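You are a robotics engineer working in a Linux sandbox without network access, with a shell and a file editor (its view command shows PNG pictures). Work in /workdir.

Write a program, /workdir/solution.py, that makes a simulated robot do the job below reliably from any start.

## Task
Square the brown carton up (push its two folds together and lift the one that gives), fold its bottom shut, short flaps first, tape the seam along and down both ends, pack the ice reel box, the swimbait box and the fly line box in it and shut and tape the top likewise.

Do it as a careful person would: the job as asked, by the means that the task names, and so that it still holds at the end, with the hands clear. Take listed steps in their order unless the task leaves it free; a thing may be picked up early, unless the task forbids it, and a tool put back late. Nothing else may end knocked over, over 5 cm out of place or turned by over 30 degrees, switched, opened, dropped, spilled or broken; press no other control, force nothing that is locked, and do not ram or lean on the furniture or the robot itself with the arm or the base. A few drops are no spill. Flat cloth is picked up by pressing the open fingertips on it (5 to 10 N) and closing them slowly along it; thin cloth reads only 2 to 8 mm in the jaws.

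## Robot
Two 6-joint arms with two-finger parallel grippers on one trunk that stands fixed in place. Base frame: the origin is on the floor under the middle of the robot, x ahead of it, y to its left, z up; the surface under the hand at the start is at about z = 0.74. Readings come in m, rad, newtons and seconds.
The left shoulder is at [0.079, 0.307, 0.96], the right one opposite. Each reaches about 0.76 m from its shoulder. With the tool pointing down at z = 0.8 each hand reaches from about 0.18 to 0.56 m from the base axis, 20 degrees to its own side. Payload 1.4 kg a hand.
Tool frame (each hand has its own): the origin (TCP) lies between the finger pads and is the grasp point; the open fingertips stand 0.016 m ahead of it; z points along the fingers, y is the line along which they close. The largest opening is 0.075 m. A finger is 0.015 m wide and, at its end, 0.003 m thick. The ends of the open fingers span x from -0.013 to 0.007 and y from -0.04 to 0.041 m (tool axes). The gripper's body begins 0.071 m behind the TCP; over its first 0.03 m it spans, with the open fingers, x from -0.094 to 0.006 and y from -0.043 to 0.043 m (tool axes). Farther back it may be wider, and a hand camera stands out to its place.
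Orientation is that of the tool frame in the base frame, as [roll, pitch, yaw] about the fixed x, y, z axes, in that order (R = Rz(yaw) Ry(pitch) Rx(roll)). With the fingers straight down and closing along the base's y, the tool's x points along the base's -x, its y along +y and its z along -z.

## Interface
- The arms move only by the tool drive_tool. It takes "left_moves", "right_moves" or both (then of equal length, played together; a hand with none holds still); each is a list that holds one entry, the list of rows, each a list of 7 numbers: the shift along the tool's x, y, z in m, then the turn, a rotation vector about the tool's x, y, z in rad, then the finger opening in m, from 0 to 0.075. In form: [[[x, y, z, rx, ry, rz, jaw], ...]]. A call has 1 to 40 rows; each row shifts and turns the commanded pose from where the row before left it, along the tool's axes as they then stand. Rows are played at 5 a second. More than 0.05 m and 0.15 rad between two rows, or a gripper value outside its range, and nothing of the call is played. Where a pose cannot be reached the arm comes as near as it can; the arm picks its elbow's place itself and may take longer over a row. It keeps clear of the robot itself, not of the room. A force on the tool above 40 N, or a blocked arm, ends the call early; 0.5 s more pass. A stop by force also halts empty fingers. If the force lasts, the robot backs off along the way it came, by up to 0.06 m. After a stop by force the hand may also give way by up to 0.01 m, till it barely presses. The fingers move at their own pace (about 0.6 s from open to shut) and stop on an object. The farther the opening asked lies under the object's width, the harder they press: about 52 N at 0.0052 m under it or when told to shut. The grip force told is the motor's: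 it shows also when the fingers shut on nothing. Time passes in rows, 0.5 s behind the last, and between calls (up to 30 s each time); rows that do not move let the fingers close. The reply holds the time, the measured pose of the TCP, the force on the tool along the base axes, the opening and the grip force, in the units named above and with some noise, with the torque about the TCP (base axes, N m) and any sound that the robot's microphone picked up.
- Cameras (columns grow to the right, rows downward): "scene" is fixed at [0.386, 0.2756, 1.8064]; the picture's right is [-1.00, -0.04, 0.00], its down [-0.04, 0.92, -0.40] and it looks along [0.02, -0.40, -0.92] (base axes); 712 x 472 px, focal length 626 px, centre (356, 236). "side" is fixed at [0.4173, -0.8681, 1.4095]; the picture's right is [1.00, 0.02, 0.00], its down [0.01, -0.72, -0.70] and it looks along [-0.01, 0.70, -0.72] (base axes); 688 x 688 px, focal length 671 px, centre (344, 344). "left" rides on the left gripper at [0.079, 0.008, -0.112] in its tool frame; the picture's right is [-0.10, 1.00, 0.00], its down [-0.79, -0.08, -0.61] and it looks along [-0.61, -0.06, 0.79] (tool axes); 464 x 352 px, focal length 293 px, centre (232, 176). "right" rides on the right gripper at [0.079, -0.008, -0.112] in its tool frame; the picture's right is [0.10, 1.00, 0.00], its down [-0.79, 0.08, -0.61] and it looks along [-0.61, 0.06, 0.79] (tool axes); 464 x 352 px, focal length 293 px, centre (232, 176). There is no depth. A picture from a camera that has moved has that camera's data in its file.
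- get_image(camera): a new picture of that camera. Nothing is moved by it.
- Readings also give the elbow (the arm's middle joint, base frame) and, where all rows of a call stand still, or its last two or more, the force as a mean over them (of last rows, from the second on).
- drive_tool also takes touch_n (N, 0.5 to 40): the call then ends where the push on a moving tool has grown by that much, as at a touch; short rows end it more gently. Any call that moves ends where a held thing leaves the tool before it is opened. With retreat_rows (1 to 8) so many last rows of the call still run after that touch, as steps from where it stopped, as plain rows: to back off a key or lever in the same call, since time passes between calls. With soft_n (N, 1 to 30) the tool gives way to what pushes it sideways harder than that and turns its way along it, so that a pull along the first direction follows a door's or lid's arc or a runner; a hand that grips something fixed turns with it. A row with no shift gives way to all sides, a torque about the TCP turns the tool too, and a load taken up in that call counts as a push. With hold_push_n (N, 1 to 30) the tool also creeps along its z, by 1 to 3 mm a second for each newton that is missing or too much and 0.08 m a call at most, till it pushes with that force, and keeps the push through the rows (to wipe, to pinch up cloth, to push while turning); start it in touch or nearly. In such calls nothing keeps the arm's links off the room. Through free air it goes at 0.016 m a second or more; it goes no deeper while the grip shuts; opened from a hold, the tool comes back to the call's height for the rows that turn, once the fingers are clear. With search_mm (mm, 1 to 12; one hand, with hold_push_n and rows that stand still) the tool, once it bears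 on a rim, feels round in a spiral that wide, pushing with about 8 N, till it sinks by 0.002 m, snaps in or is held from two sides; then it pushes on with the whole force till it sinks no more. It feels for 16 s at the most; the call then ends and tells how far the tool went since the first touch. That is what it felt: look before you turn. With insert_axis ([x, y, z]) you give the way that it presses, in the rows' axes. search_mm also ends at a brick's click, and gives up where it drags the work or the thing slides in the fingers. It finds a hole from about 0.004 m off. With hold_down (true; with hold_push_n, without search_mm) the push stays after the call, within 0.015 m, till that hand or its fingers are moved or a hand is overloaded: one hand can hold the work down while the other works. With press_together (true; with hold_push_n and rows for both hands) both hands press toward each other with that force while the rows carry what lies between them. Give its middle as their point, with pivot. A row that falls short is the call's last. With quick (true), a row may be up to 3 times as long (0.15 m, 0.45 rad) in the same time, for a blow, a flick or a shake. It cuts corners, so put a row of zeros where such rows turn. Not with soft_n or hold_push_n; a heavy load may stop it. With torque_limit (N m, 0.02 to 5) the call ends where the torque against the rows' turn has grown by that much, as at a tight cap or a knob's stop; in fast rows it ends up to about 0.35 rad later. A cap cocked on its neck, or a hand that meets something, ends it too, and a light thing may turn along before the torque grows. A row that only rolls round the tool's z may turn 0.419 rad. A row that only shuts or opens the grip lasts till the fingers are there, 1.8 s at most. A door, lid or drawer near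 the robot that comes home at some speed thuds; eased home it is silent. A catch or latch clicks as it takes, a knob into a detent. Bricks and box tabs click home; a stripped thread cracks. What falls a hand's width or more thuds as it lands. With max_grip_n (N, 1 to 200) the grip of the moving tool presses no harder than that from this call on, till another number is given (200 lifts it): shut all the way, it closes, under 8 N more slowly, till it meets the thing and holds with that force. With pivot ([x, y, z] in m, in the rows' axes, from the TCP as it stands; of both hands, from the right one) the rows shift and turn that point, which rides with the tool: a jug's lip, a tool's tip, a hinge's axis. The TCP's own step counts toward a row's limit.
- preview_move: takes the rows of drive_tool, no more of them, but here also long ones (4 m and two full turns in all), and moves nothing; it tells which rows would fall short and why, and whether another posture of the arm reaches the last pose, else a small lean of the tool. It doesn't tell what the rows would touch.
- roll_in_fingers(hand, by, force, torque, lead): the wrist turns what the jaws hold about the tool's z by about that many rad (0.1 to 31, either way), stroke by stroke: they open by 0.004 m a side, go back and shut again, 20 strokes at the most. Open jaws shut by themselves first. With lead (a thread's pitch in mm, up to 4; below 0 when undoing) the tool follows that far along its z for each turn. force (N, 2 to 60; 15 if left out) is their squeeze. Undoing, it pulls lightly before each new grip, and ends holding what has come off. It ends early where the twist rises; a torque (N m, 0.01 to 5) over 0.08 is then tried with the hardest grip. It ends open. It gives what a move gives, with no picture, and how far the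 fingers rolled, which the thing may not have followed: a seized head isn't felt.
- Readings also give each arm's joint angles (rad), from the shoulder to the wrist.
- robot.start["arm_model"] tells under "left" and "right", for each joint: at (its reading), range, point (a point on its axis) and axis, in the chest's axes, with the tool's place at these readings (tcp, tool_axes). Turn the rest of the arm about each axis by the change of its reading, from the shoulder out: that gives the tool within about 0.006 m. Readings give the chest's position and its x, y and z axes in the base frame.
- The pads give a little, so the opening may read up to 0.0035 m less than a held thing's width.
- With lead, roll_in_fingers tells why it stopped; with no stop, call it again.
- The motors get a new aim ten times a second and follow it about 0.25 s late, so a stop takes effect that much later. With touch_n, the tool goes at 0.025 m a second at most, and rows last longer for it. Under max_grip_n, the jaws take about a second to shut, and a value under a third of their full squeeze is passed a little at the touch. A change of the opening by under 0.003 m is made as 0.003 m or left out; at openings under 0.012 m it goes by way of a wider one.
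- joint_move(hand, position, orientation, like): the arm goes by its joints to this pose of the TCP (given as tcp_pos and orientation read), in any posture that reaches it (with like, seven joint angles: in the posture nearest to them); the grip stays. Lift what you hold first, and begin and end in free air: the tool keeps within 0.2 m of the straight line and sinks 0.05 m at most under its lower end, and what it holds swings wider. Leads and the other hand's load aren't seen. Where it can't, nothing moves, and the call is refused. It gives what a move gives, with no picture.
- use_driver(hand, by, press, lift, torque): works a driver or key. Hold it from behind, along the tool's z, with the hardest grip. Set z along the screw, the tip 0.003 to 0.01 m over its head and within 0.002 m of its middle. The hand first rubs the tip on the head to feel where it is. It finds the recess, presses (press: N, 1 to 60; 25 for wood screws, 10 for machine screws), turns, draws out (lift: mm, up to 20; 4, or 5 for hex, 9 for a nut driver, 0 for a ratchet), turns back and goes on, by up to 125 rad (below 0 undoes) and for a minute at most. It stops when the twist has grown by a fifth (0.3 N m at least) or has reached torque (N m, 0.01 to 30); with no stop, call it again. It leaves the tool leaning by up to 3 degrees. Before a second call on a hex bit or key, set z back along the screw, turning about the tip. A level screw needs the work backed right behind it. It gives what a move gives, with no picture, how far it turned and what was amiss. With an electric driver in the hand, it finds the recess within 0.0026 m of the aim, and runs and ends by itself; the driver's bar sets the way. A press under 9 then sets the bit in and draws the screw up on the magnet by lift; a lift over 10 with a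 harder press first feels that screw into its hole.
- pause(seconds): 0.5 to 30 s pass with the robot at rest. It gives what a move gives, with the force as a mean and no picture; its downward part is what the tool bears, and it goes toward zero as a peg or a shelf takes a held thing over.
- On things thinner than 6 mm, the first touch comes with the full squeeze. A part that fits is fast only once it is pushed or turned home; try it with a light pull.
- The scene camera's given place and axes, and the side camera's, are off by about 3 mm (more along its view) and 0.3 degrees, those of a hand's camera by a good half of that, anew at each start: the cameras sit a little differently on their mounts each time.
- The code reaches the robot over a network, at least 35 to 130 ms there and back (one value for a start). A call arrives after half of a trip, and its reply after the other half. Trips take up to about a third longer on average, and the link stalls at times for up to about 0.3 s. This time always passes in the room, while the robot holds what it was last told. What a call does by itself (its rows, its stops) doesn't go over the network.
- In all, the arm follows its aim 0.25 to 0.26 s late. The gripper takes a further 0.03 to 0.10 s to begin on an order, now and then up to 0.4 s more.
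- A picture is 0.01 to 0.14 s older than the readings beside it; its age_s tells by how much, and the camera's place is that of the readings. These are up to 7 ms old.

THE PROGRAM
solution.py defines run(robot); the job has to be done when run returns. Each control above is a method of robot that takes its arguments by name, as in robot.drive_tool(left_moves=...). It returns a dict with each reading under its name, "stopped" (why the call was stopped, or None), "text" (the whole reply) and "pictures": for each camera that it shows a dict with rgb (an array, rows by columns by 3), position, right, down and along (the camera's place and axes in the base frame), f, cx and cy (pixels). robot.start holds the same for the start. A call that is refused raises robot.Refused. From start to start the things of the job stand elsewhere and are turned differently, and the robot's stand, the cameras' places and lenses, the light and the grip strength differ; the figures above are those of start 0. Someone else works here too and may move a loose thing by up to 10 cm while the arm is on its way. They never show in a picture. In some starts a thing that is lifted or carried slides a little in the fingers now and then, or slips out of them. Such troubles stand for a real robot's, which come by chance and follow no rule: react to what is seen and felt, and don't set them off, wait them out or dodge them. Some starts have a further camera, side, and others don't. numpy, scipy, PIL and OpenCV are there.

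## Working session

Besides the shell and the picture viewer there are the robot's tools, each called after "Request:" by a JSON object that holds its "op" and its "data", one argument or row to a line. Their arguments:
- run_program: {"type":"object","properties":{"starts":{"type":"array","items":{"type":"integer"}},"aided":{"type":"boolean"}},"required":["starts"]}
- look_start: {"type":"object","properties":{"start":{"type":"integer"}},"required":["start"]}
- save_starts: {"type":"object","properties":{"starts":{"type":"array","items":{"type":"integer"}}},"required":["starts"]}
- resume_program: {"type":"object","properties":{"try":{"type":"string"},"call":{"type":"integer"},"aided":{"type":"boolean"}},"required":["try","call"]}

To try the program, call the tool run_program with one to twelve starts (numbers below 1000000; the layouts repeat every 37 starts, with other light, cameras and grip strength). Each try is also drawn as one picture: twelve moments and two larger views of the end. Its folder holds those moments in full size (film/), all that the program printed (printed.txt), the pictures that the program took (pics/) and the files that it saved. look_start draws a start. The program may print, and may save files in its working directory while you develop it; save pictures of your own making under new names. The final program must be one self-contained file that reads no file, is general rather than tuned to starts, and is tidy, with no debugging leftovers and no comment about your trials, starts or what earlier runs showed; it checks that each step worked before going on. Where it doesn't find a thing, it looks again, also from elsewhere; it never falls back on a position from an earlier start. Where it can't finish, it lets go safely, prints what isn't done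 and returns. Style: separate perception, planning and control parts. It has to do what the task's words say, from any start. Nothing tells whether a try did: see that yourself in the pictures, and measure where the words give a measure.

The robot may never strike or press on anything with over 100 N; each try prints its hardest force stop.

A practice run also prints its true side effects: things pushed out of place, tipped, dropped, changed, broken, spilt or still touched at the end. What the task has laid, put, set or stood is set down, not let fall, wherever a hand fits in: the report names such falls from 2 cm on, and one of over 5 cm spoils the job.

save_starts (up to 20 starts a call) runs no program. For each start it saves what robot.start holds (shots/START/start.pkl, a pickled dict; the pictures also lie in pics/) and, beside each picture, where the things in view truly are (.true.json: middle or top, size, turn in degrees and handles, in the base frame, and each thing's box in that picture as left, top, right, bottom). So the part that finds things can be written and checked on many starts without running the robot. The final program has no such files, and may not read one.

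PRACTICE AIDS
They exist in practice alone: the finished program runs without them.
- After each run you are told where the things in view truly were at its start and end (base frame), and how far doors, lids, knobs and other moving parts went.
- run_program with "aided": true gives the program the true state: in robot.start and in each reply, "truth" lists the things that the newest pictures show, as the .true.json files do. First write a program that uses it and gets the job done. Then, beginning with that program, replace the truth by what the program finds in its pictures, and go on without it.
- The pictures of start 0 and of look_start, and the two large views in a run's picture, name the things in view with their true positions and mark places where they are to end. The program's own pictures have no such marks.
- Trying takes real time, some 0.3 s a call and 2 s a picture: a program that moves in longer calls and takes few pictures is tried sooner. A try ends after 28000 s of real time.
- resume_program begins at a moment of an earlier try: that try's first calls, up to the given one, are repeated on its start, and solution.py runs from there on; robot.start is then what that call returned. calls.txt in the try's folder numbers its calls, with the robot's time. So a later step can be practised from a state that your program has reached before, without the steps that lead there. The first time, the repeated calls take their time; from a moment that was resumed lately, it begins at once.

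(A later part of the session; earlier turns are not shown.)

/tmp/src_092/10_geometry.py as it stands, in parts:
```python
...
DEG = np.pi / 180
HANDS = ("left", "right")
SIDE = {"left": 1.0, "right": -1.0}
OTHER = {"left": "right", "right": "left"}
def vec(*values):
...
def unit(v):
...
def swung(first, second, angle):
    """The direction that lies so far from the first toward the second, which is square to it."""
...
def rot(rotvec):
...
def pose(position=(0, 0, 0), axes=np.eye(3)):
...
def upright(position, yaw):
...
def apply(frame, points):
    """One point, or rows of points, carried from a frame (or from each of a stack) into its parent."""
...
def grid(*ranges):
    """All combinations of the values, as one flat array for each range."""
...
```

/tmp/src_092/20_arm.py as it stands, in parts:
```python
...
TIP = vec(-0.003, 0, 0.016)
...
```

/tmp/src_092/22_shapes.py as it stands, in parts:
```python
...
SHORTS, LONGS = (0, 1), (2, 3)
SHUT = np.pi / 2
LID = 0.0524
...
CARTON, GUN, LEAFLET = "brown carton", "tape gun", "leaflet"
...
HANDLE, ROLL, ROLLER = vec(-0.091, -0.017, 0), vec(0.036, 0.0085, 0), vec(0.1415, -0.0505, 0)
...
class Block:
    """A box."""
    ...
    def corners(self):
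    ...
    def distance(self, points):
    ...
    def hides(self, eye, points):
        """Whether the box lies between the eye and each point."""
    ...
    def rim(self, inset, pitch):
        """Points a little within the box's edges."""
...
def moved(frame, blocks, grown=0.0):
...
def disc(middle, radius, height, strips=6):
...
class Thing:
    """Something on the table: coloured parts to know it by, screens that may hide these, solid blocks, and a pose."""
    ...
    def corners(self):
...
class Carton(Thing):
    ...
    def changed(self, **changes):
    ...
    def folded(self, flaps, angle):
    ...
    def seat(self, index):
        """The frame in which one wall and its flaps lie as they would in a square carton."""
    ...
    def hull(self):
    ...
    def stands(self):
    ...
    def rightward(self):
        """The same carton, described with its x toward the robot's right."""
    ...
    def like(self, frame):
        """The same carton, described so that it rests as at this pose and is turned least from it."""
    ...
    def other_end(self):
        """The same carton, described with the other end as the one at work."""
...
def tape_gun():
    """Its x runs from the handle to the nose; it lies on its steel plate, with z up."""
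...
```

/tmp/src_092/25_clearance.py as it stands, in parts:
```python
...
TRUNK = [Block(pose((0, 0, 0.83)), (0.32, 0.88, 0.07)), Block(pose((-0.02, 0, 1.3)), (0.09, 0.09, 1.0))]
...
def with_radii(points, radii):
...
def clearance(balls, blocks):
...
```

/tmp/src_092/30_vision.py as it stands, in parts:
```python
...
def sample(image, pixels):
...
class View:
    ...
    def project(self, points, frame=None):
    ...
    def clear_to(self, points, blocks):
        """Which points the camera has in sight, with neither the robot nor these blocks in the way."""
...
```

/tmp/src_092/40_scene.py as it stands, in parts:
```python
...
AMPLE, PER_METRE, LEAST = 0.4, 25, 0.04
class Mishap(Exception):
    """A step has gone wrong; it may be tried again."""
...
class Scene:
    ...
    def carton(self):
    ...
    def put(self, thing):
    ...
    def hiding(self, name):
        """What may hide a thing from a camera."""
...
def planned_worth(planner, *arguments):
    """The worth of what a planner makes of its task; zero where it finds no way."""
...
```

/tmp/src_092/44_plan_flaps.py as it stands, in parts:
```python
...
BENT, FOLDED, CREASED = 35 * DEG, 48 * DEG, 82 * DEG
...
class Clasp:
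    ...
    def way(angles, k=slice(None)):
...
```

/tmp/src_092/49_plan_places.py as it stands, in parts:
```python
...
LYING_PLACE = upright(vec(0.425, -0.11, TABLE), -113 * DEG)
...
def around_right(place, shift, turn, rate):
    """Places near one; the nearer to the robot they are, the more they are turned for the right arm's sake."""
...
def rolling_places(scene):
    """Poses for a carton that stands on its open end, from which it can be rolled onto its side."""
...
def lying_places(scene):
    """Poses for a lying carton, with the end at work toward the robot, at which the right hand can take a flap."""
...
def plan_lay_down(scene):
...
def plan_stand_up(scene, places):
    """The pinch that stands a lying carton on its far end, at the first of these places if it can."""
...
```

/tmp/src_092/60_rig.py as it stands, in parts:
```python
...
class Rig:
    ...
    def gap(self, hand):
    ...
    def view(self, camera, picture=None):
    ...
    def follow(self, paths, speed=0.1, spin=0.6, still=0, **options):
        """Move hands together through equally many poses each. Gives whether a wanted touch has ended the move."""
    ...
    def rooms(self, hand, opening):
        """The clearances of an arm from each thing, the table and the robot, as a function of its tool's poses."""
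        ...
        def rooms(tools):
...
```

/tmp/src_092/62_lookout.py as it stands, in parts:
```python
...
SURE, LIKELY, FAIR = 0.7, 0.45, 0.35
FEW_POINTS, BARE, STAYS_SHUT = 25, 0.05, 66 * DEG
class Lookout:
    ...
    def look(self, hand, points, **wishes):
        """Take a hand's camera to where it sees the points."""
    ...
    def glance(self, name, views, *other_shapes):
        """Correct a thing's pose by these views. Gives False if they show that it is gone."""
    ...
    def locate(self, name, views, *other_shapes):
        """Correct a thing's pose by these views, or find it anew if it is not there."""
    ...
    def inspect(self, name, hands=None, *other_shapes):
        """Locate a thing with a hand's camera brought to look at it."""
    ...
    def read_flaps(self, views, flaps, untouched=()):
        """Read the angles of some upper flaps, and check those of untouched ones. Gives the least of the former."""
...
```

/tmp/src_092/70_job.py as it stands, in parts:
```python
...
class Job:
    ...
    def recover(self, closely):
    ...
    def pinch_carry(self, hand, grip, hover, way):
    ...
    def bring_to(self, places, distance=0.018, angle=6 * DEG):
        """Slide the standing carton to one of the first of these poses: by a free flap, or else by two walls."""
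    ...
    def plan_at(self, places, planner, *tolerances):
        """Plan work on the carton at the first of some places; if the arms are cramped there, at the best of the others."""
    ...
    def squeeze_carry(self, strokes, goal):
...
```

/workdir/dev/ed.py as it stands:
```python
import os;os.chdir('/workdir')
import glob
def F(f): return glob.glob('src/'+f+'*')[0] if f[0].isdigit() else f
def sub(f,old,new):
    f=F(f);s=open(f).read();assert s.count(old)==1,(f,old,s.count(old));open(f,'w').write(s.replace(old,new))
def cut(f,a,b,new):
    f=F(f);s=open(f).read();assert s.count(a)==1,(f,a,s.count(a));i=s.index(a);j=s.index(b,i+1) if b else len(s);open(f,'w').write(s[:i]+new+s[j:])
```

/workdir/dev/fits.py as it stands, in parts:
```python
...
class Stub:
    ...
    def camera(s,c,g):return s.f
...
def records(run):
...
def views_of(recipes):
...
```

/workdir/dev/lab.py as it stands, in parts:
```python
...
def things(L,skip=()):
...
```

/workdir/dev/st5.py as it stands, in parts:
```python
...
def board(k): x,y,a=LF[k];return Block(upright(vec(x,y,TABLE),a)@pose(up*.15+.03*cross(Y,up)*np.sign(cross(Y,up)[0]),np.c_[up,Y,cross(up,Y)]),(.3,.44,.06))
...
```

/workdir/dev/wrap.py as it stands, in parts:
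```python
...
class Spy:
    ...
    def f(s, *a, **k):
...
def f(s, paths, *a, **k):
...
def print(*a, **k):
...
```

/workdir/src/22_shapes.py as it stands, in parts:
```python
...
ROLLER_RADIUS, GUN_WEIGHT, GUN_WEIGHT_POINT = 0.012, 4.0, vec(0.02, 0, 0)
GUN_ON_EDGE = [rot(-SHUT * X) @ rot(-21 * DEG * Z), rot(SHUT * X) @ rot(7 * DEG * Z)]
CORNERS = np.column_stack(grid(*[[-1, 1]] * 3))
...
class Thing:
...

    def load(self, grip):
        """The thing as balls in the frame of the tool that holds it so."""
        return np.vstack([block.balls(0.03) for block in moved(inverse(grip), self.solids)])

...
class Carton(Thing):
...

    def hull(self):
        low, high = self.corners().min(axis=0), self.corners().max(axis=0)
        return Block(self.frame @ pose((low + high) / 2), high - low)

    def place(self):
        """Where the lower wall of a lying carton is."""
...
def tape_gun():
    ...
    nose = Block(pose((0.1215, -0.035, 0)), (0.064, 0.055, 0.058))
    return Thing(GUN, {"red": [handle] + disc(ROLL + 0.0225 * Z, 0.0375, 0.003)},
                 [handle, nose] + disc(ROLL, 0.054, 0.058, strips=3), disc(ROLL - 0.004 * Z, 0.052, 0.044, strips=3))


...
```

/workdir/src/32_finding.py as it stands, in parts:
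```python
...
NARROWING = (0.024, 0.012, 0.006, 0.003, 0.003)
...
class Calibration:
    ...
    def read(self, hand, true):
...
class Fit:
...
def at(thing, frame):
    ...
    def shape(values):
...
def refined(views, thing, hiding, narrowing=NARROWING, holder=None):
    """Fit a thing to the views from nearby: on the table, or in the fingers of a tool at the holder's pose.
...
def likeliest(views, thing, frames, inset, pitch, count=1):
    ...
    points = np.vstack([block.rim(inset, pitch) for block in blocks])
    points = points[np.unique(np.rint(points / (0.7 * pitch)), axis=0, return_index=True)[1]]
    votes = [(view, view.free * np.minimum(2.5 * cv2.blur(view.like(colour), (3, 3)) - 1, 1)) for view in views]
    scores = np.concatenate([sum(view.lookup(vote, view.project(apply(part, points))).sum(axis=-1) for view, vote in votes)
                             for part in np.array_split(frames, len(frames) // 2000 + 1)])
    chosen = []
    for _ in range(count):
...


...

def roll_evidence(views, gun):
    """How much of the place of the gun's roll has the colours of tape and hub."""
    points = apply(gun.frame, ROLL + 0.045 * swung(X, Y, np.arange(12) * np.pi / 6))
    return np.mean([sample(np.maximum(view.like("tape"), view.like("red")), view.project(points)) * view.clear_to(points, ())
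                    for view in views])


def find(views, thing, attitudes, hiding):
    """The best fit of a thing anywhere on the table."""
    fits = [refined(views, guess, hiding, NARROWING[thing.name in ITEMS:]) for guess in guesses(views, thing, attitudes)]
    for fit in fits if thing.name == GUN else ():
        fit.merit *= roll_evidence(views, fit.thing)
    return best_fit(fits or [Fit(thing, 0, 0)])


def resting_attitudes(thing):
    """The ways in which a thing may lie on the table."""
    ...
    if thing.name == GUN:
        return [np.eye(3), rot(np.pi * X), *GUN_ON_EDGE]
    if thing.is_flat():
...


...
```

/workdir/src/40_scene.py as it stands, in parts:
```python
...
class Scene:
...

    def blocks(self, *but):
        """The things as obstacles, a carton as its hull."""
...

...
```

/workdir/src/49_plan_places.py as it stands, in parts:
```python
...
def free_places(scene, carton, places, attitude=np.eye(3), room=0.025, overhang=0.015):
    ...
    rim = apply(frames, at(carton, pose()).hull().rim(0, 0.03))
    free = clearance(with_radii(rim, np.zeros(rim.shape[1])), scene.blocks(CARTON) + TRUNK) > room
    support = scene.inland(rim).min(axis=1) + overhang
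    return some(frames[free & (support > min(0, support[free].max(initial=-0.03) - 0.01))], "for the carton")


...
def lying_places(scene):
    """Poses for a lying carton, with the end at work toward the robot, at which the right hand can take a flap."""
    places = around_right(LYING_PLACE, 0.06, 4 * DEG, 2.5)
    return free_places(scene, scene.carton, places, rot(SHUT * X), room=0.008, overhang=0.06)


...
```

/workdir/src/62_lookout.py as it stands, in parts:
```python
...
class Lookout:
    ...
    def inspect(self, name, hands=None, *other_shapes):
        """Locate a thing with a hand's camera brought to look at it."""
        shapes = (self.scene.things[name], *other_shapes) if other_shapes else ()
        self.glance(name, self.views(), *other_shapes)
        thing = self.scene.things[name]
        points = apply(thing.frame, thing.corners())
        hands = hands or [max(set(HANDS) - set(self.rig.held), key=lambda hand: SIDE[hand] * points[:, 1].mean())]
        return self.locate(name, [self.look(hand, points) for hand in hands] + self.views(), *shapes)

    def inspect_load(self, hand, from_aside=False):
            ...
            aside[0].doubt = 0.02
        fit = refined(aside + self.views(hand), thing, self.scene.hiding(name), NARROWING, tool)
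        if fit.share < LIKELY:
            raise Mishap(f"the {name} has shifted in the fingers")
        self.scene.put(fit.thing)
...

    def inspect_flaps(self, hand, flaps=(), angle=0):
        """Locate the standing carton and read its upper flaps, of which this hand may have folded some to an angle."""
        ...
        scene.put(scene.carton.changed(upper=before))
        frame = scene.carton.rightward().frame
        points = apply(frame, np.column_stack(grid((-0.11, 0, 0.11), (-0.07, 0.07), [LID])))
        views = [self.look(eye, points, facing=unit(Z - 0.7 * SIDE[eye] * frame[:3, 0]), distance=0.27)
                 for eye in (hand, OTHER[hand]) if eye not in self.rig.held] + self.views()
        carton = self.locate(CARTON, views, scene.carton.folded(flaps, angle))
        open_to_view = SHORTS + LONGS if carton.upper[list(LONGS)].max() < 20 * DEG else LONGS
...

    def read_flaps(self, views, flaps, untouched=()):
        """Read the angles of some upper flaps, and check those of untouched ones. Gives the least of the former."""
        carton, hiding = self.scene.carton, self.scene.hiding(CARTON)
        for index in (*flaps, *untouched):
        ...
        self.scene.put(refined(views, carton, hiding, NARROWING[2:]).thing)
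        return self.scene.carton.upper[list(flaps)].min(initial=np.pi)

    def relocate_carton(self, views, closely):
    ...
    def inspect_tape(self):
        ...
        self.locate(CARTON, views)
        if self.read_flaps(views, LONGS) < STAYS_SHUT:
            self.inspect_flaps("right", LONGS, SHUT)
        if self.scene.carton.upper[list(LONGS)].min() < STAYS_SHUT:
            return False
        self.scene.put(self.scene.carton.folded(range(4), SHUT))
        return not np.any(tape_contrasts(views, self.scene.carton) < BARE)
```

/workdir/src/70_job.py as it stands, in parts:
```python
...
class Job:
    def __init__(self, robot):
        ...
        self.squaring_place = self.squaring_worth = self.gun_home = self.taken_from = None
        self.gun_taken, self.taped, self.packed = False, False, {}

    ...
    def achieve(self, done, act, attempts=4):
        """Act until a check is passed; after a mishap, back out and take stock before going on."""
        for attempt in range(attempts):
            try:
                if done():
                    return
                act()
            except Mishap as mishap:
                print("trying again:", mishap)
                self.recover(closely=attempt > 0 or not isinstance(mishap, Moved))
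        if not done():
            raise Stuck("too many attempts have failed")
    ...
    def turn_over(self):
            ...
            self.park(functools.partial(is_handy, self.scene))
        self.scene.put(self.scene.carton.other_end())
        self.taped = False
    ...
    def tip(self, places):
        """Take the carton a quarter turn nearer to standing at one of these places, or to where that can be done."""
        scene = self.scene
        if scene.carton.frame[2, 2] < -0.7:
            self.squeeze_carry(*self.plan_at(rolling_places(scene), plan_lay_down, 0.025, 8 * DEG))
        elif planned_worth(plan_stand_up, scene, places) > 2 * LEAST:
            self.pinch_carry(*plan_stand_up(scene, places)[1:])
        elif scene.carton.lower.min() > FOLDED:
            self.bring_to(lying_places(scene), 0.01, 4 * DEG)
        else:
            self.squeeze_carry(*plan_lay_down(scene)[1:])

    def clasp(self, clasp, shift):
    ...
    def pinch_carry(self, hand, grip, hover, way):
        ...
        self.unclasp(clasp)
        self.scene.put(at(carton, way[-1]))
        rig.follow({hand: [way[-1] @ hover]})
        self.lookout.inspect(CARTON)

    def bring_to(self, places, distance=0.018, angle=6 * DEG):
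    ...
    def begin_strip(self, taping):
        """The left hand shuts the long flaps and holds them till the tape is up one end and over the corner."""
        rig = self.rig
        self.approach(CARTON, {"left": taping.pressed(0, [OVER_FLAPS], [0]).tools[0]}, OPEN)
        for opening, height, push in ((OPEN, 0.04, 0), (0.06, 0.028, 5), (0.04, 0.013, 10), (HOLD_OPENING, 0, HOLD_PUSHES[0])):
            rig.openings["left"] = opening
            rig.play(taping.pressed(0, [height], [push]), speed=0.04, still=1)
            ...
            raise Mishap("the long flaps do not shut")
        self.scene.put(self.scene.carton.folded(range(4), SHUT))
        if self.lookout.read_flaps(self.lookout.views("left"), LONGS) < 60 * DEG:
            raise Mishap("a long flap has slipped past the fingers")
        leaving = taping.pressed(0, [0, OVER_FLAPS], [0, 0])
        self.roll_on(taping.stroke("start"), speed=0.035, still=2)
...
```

View /workdir/v/a.jpg

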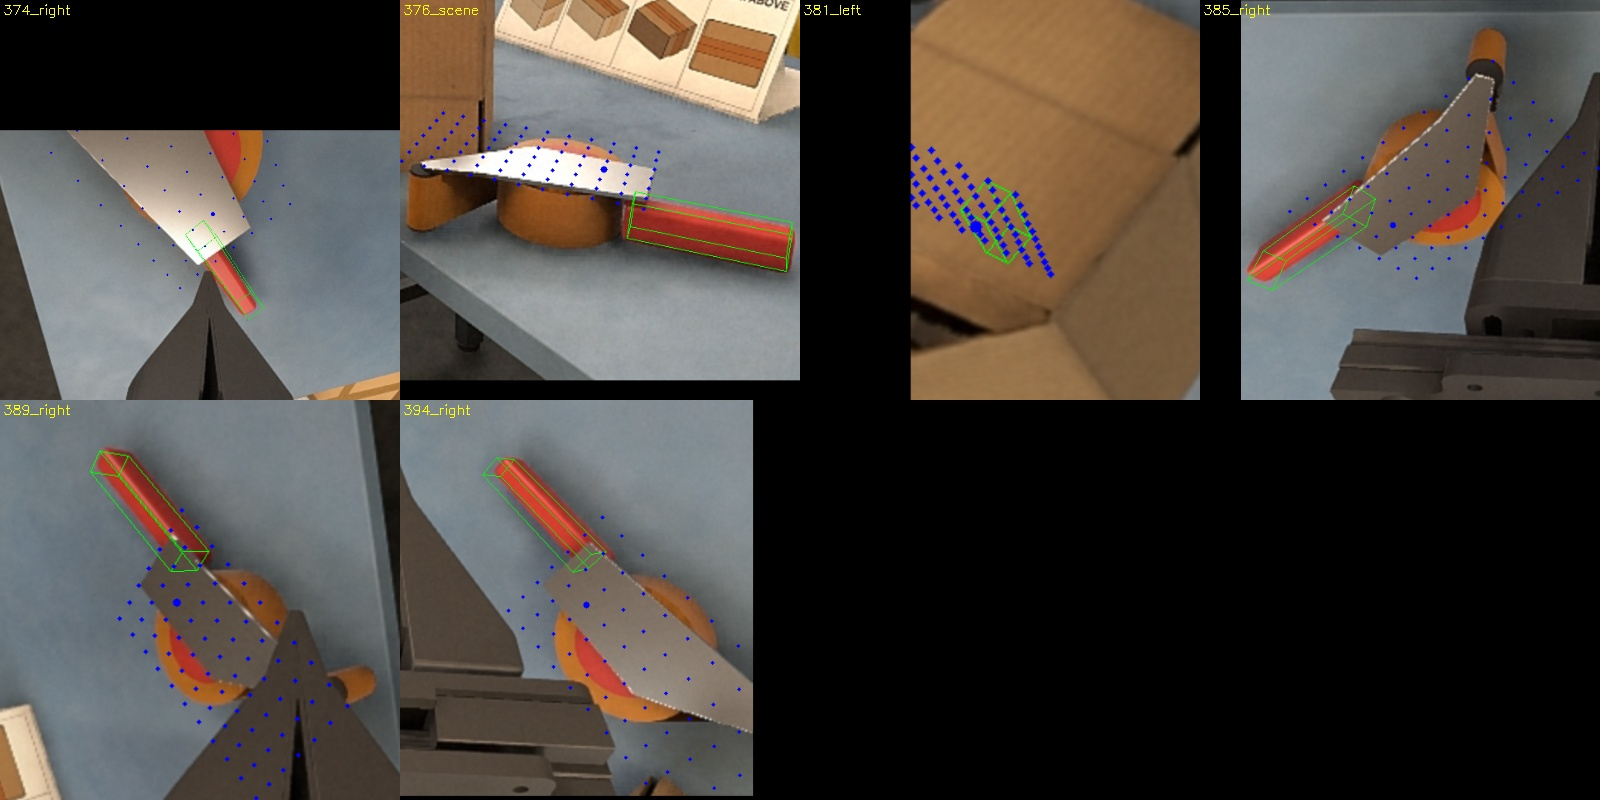

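```bash
cd /workdir; cat > /tmp/e.py <<'E'
exec(open('/workdir/dev/ed.py').read())
# flipped gun
sub('22','''GUN_ON_EDGE = [''','''GUN_ON_HUB = rot(-4 * DEG * Y) @ rot(np.pi * X)
GUN_ON_EDGE = [''')
sub('22','''    return Thing(GUN, {"red": [handle] + disc(ROLL + 0.0225 * Z, 0.0375, 0.003)},
                 [handle, nose] + disc(ROLL, 0.054, 0.058, strips=3), disc(ROLL - 0.004 * Z, 0.052, 0.044, strips=3))''',
'''    plate = Block(pose((0.03, 0, -0.028)), (0.15, 0.058, 0.002))
    return Thing(GUN, {"red": [handle] + disc(ROLL + 0.0225 * Z, 0.0375, 0.003)},
                 [handle, nose] + disc(ROLL, 0.054, 0.058, strips=3), [plate] + disc(ROLL - 0.004 * Z, 0.052, 0.044, strips=3))''')
sub('32','''[np.eye(3), rot(np.pi * X), *GUN_ON_EDGE]''','''[np.eye(3), GUN_ON_HUB, *GUN_ON_EDGE]''')
sub('32','''    points = points[np.unique(np.rint(points / (0.7 * pitch)), axis=0, return_index=True)[1]]
''','''    points = points[np.unique(np.rint(points / (0.7 * pitch)), axis=0, return_index=True)[1]]
    for screen in thing.screens:
        points = points[~screen.hides(frames[0, 2, :3], points)]
''')
# load check
sub('62','''        fit = refined(aside + self.views(hand), thing, self.scene.hiding(name), NARROWING, tool)
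        if fit.share < LIKELY:
''','''        views, hiding = self.views(hand), self.scene.hiding(name)
        fit = refined(aside + views, thing, hiding, NARROWING, tool)
        if max(fit.share, refined(views, fit.thing, hiding, NARROWING[-1:], tool).share) < LIKELY:
''')
# looks keep clear of where the thing was thought to be
sub('40','''    def blocks(self, *but):''','''    @contextlib.contextmanager
    def wary_of(self, thing):
        """Pictures from afar may mislead, so the hands also keep clear of where a thing was thought to be."""
        if gap(thing.frame, self.things[thing.name].frame)[0] > 0.025:
            self.put(at(Thing("doubt", {}, [at(thing, pose()).hull()]), thing.frame))
        try:
            yield
        finally:
            self.things.pop("doubt", None)

    def blocks(self, *but):''')
sub('22','''    def hull(self):
        low, high = self.corners().min(axis=0), self.corners().max(axis=0)
        return Block(self.frame @ pose((low + high) / 2), high - low)

''','''    def squared(self, index):
        """The carton with its walls square, and one of them where it is."""
        return self.changed(lean=0, frame=self.seat(index))

''')
sub('22','''    def load(self, grip):''','''    def hull(self):
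        low, high = self.corners().min(axis=0), self.corners().max(axis=0)
        return Block(self.frame @ pose((low + high) / 2), high - low)

    def load(self, grip):''')
sub('62','''        shapes = (self.scene.things[name], *other_shapes) if other_shapes else ()
        self.glance(name, self.views(), *other_shapes)
''','''        expected = self.scene.things[name]
        self.glance(name, self.views(), *other_shapes)
''')
sub('62','''        return self.locate(name, [self.look(hand, points) for hand in hands] + self.views(), *shapes)
''','''        with self.scene.wary_of(expected):
            views = [self.look(hand, points) for hand in hands]
        return self.locate(name, views + self.views(), expected, *other_shapes)
''')
sub('70','''        self.scene.put(at(carton, way[-1]))
        rig.follow({hand: [way[-1] @ hover]})
        self.lookout.inspect(CARTON)
''','''        pinched = np.argmin([board.distance(apply(grip, TIP)) for board in carton.solids[1::3]])
        carried = at(carton, way[-1])
        self.scene.put(carried if carton.stands() else carried.squared(pinched))
        rig.follow({hand: [way[-1] @ hover]})
        self.lookout.inspect(CARTON, None, carried)
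''')
# taped flaps stay shut
sub('70','''self.scene.put(self.scene.carton.other_end())''','''self.scene.put(self.scene.carton.folded(range(4), SHUT).other_end())''')
# standing up
sub('70','''            self.squeeze_carry(*self.plan_at(rolling_places(scene), plan_lay_down, 0.025, 8 * DEG))
        elif planned_worth(plan_stand_up, scene, places) > 2 * LEAST:
            self.pinch_carry(*plan_stand_up(scene, places)[1:])
        elif scene.carton.lower.min() > FOLDED:
            self.bring_to(lying_places(scene), 0.01, 4 * DEG)
        else:
            self.squeeze_carry(*plan_lay_down(scene)[1:])
''','''            return self.squeeze_carry(*self.plan_at(rolling_places(scene), plan_lay_down, 0.025, 8 * DEG))
        if planned_worth(plan_stand_up, scene, places) < 2 * LEAST:
            with contextlib.suppress(NoWay):
                if scene.carton.lower.min() > FOLDED:
                    self.bring_to(lying_places(scene), 0.01, 4 * DEG)
                else:
                    self.squeeze_carry(*plan_lay_down(scene)[1:])
        self.pinch_carry(*plan_stand_up(scene, places)[1:])
''')
sub('70','''"""Take the carton a quarter turn nearer to standing at one of these places, or to where that can be done."""''','''"""Take the carton a quarter turn nearer to standing at one of these places, from where that can be done."""''')
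sub('49','''    free = clearance(with_radii(rim, np.zeros(rim.shape[1])), scene.blocks(CARTON) + TRUNK) > room
''','''    rooms = clearance(with_radii(rim, np.zeros(rim.shape[1])), scene.blocks(CARTON) + TRUNK)
    free = rooms > np.clip(rooms.max() - 0.003, 0, room)
''')
sub('49','''around_right(LYING_PLACE, 0.06, 4 * DEG, 2.5)''','''around_right(LYING_PLACE, 0.072, 4 * DEG, 2.5)''')
# shut long flaps
sub('62','''        """Read the angles of some upper flaps, and check those of untouched ones. Gives the least of the former."""
''','''        """Read the angles of some upper flaps, and check those of untouched ones."""
''')
sub('62','''        return self.scene.carton.upper[list(flaps)].min(initial=np.pi)
''','''
    def sees_shut(self, views):
        """Whether both long flaps, which have been pressed shut, are so in these views."""
        self.scene.put(self.scene.carton.folded(range(4), SHUT))
        self.read_flaps(views, (), LONGS)
        return self.scene.carton.upper[list(LONGS)].min() > STAYS_SHUT
''')
sub('62','''        if self.read_flaps(views, LONGS) < STAYS_SHUT:
            self.inspect_flaps("right", LONGS, SHUT)
        if self.scene.carton.upper[list(LONGS)].min() < STAYS_SHUT:
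            return False
''','''        if not (self.sees_shut(views) or self.sees_shut(views + self.look_on_flaps("right"))):
            return False
''')
sub('62','''        frame = scene.carton.rightward().frame
        points = apply(frame, np.column_stack(grid((-0.11, 0, 0.11), (-0.07, 0.07), [LID])))
        views = [self.look(eye, points, facing=unit(Z - 0.7 * SIDE[eye] * frame[:3, 0]), distance=0.27)
                 for eye in (hand, OTHER[hand]) if eye not in self.rig.held] + self.views()
''','''        views = self.look_on_flaps(hand)
''')
sub('62','''    def inspect_flaps(self''','''    def look_on_flaps(self, first):
        """Views of the standing carton's upper end from both hands, one after the other, and from the fixed cameras."""
        frame = self.scene.carton.rightward().frame
        points = apply(frame, np.column_stack(grid((-0.11, 0, 0.11), (-0.07, 0.07), [LID])))
        return [self.look(hand, points, facing=unit(Z - 0.7 * SIDE[hand] * frame[:3, 0]), distance=0.27)
                for hand in (first, OTHER[first]) if hand not in self.rig.held] + self.views()

    def inspect_flaps(self''')
sub('70','''        self.scene.put(self.scene.carton.folded(range(4), SHUT))
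        if self.lookout.read_flaps(self.lookout.views("left"), LONGS) < 60 * DEG:
            raise Mishap("a long flap has slipped past the fingers")
''','''        self.flap_doubted = not self.lookout.sees_shut(self.lookout.views("left")) and not self.flap_doubted
        if self.flap_doubted:
            raise Mishap("a long flap has slipped past the fingers")
        self.scene.put(self.scene.carton.folded(range(4), SHUT))
''')
sub('70','''        """The left hand shuts the long flaps and holds them till the tape is up one end and over the corner."""
''','''        """The left hand shuts the long flaps and holds them till the tape is up one end and over the corner.

        A flap that looks raised twice in a row is left to the closer inspection that follows the taping.
        """
''')
sub('70','''self.gun_taken, self.taped, self.packed = False, False, {}''','''self.gun_taken = self.taped = self.flap_doubted = False
        self.packed = {}''')
# moved things do not use up attempts
sub('70','''        for attempt in range(attempts):
            try:
                if done():
                    return
                act()
            except Mishap as mishap:
                print("trying again:", mishap)
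                self.recover(closely=attempt > 0 or not isinstance(mishap, Moved))
''','''        tried = 0
        while tried < attempts:
            try:
                if done():
                    return
                act()
                tried += 1
            except Mishap as mishap:
                print("trying again:", mishap)
                self.recover(closely=tried > 0 or not isinstance(mishap, Moved))
                tried += 0.5 if isinstance(mishap, Moved) else 1
''')
E
python3 /tmp/e.py; cat > /tmp/c.py <<'E'
exec(open('/workdir/dev/fits.py').read().split("if __name__")[0])
R=[r for r in records('runs/092_start53') if r[1]=='find' and r[4].name==GUN and r[0]>330]
T=np.load('/tmp/flip.npy')
for r in R[:8]:
    V=views_of(r[3]); g=tape_gun(); t=time.time()
    fits=[find(V,g,[a],r[5][1]) for a in resting_attitudes(g)]
    print(r[0],[v.camera[:2] for v in V],' | '.join(f"{f.hits}/{f.shown} m{f.merit:.0f} {1000*gap(f.thing.frame,T)[0]:.0f}mm {gap(f.thing.frame,T)[1]/DEG:.0f}d" for f in fits),f'{time.time()-t:.0f}s')
E
python3 /tmp/c.py
```

```text
340 ['sc'] 22/66 m5 40mm 180d | 24/46 m4 18mm 4d | 17/55 m2 125mm 111d | 10/51 m0 164mm 138d 1s
344 ['sc'] 21/67 m4 41mm 180d | 22/46 m4 19mm 4d | 16/55 m1 123mm 110d | 7/34 m0 148mm 126d 0s
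346 ['sc', 'ri'] 21/92 m1 39mm 180d | 25/54 m3 7mm 0d | 12/89 m0 52mm 94d | 36/47 m4 38mm 90d 1s
349 ['sc', 'ri'] 19/106 m1 111mm 176d | 30/60 m3 6mm 1d | 12/94 m0 205mm 131d | 15/99 m0 128mm 146d 1s
349 ['sc', 'ri'] 19/106 m1 111mm 176d | 30/60 m3 6mm 1d | 12/94 m0 205mm 131d | 15/99 m0 128mm 146d 1s
351 ['ri', 'sc'] 22/112 m1 110mm 176d | 30/60 m4 6mm 1d | 9/54 m0 155mm 152d | 15/99 m0 128mm 146d 1s
353 ['ri', 'sc', 'ri'] 17/153 m0 7mm 179d | 36/68 m5 6mm 1d | 15/133 m0 47mm 94d | 38/153 m1 47mm 90d 1s
356 ['ri', 'sc', 'ri', 'le'] 20/173 m0 54mm 180d | 36/68 m4 6mm 1d | 15/133 m0 47mm 94d | 23/70 m1 25mm 92d 2s
```

```bash
cd /workdir; cat > /tmp/e.py <<'E'
exec(open('/workdir/dev/ed.py').read())
cut('32','def roll_evidence','def find(','''def roll_evidence(views, gun):
    """How much of the place of the gun's roll, as far as its plate leaves that in sight, has the colours of tape and hub."""
    ring = ROLL + 0.045 * swung(X, Y, np.arange(12) * np.pi / 6)
    points, plate = apply(gun.frame, np.vstack([ring - 0.018 * Z, ring + 0.018 * Z])), moved(gun.frame, gun.screens[:1], 0.004)
    seen = np.array([view.clear_to(points, plate) for view in views])
    matches = [sample(np.maximum(view.like("tape"), view.like("red")), view.project(points)) for view in views]
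    return np.sum(seen * matches) / (seen.sum() + 6)


''')
sub('32','fit.merit *= roll_evidence(views, fit.thing)','fit.merit *= roll_evidence(views, fit.thing) ** 2')
E
python3 /tmp/e.py; python3 /tmp/c.py; cat > /tmp/d.py <<'E'
exec(open('/workdir/dev/fits.py').read().split("if __name__")[0])
cases=[]
for run in ('092_start53','092_start66','092_start69','090_start13','090_start24'):
    R=[r for r in records('runs/'+run) if r[4].name==GUN and r[1]=='refined' and len(r[5])==1 and any(v[1] in HANDS for v in r[3]) and r[2][GUN]['tilt']<5]
    for r in R[::3][:3]:
        t=r[2][GUN]; cases.append((views_of(r[3]),upright(vec(*t['centre']),t['yaw']*DEG),r[5][0]))
r=[r for r in records('runs/092_start53') if r[1]=='find' and r[4].name==GUN][-1]
cases.append(([v for v in views_of(r[3])],np.load('/tmp/flip.npy'),r[5][1]))
for name,hs in {'now':[(.125,.022,.032)],'a':[(.125,.022,.022),(.125,.012,.032)],'b':[(.125,.022,.018),(.125,.010,.032)],'c':[(.125,.022,.014),(.125,.016,.026),(.125,.006,.032)],'d':[(.125,.020,.026)],'e':[(.12,.022,.022),(.12,.012,.032)],'f':[(.125,.022,.026),(.125,.014,.034)]}.items():
    S=[];E=[]
    for V,T,h in cases:
        g=tape_gun(); g.parts={'red':[Block(pose(HANDLE),s) for s in hs]+g.parts['red'][1:]}; f=refined(V,at(g,T),h)
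        S.append(f.share); E.append(1000*np.linalg.norm((f.thing.frame-T)[:2,3]))
    print(name,np.round(np.mean(S[:-1]),3),np.round(S[-1],2),np.round(np.mean(E[:-1]),2),np.round(E[-1],1),flush=True)
E
python3 /tmp/d.py
```

```text
340 ['sc'] 22/66 m1 40mm 180d | 24/46 m3 18mm 4d | 17/55 m0 125mm 111d | 7/32 m0 147mm 126d 1s
344 ['sc'] 21/67 m1 41mm 180d | 22/46 m3 19mm 4d | 16/55 m0 123mm 110d | 7/34 m0 148mm 126d 1s
346 ['sc', 'ri'] 21/92 m0 39mm 180d | 25/55 m2 30mm 9d | 12/89 m0 52mm 94d | 15/87 m0 126mm 148d 1s
349 ['sc', 'ri'] 19/106 m0 111mm 176d | 30/60 m2 6mm 1d | 12/94 m0 205mm 131d | 15/99 m0 128mm 146d 1s
349 ['sc', 'ri'] 19/106 m0 111mm 176d | 30/60 m2 6mm 1d | 12/94 m0 205mm 131d | 15/99 m0 128mm 146d 1s
351 ['ri', 'sc'] 22/112 m0 110mm 176d | 30/60 m2 6mm 1d | 12/96 m0 205mm 131d | 15/99 m0 128mm 146d 1s
353 ['ri', 'sc', 'ri'] 17/153 m0 7mm 179d | 36/68 m2 6mm 1d | 14/144 m0 41mm 89d | 23/70 m0 25mm 92d 1s
356 ['ri', 'sc', 'ri', 'le'] 19/131 m0 111mm 177d | 36/68 m1 6mm 1d | 15/133 m0 47mm 94d | 23/70 m0 25mm 92d 2s
now 0.911 0.57 1.95 5.6
a 0.89 0.77 2.13 6.8
b 0.863 0.68 2.02 7.9
c 0.866 0.51 2.18 8.5
d 0.946 0.71 2.08 6.6
e 0.882 0.7 2.29 7.5
f 0.935 0.85 1.79 6.8
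```

```bash
cd /workdir; ls; wc -l src/*.py; cat dev/mk.sh; ls runs | tail -20
```

```text
dev
exp
old
pics
runs
shots
solution.py
src
start0
v
   124 src/10_geometry.py
    91 src/20_arm.py
   211 src/22_shapes.py
   118 src/25_clearance.py
   205 src/30_vision.py
   336 src/32_finding.py
   161 src/40_scene.py
    80 src/42_plan_looks.py
   119 src/43_plan_flat.py
   186 src/44_plan_flaps.py
   112 src/45_plan_carry.py
   182 src/46_plan_items.py
    74 src/47_plan_gun.py
   132 src/48_plan_tape.py
   122 src/49_plan_places.py
   183 src/60_rig.py
   197 src/62_lookout.py
   499 src/70_job.py
  3132 total
#!/bin/bash
# mk.sh [KEY=value ...] : development build.  RESUME=runs/x/state_k.pkl STOP=n NO_SIDE=1 KEEP=1 EXTRA=file
cd /workdir; RESUME=; STOP=99; NO_SIDE=0; KEEP=0; EXTRA=; SPLIT=; for a in "$@"; do eval "$a"; done
{ cat src/*.py; echo "RESUME='/workdir/$RESUME';STOP_BEFORE=$STOP;NO_SIDE=$NO_SIDE;KEEP_VIEWS=$KEEP;SPLIT='$SPLIT'"; cat dev/wrap.py $EXTRA; } > solution.py; python3 -c "import ast;ast.parse(open('solution.py').read())"
089_start26
089_start27
090_start13
090_start16
090_start24
090_start29
090_start30
090_start32
090_start33
090_start35
092_start39
092_start42
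092_start49
092_start50
092_start53
092_start56
092_start66
092_start68
092_start69
092_start73
```

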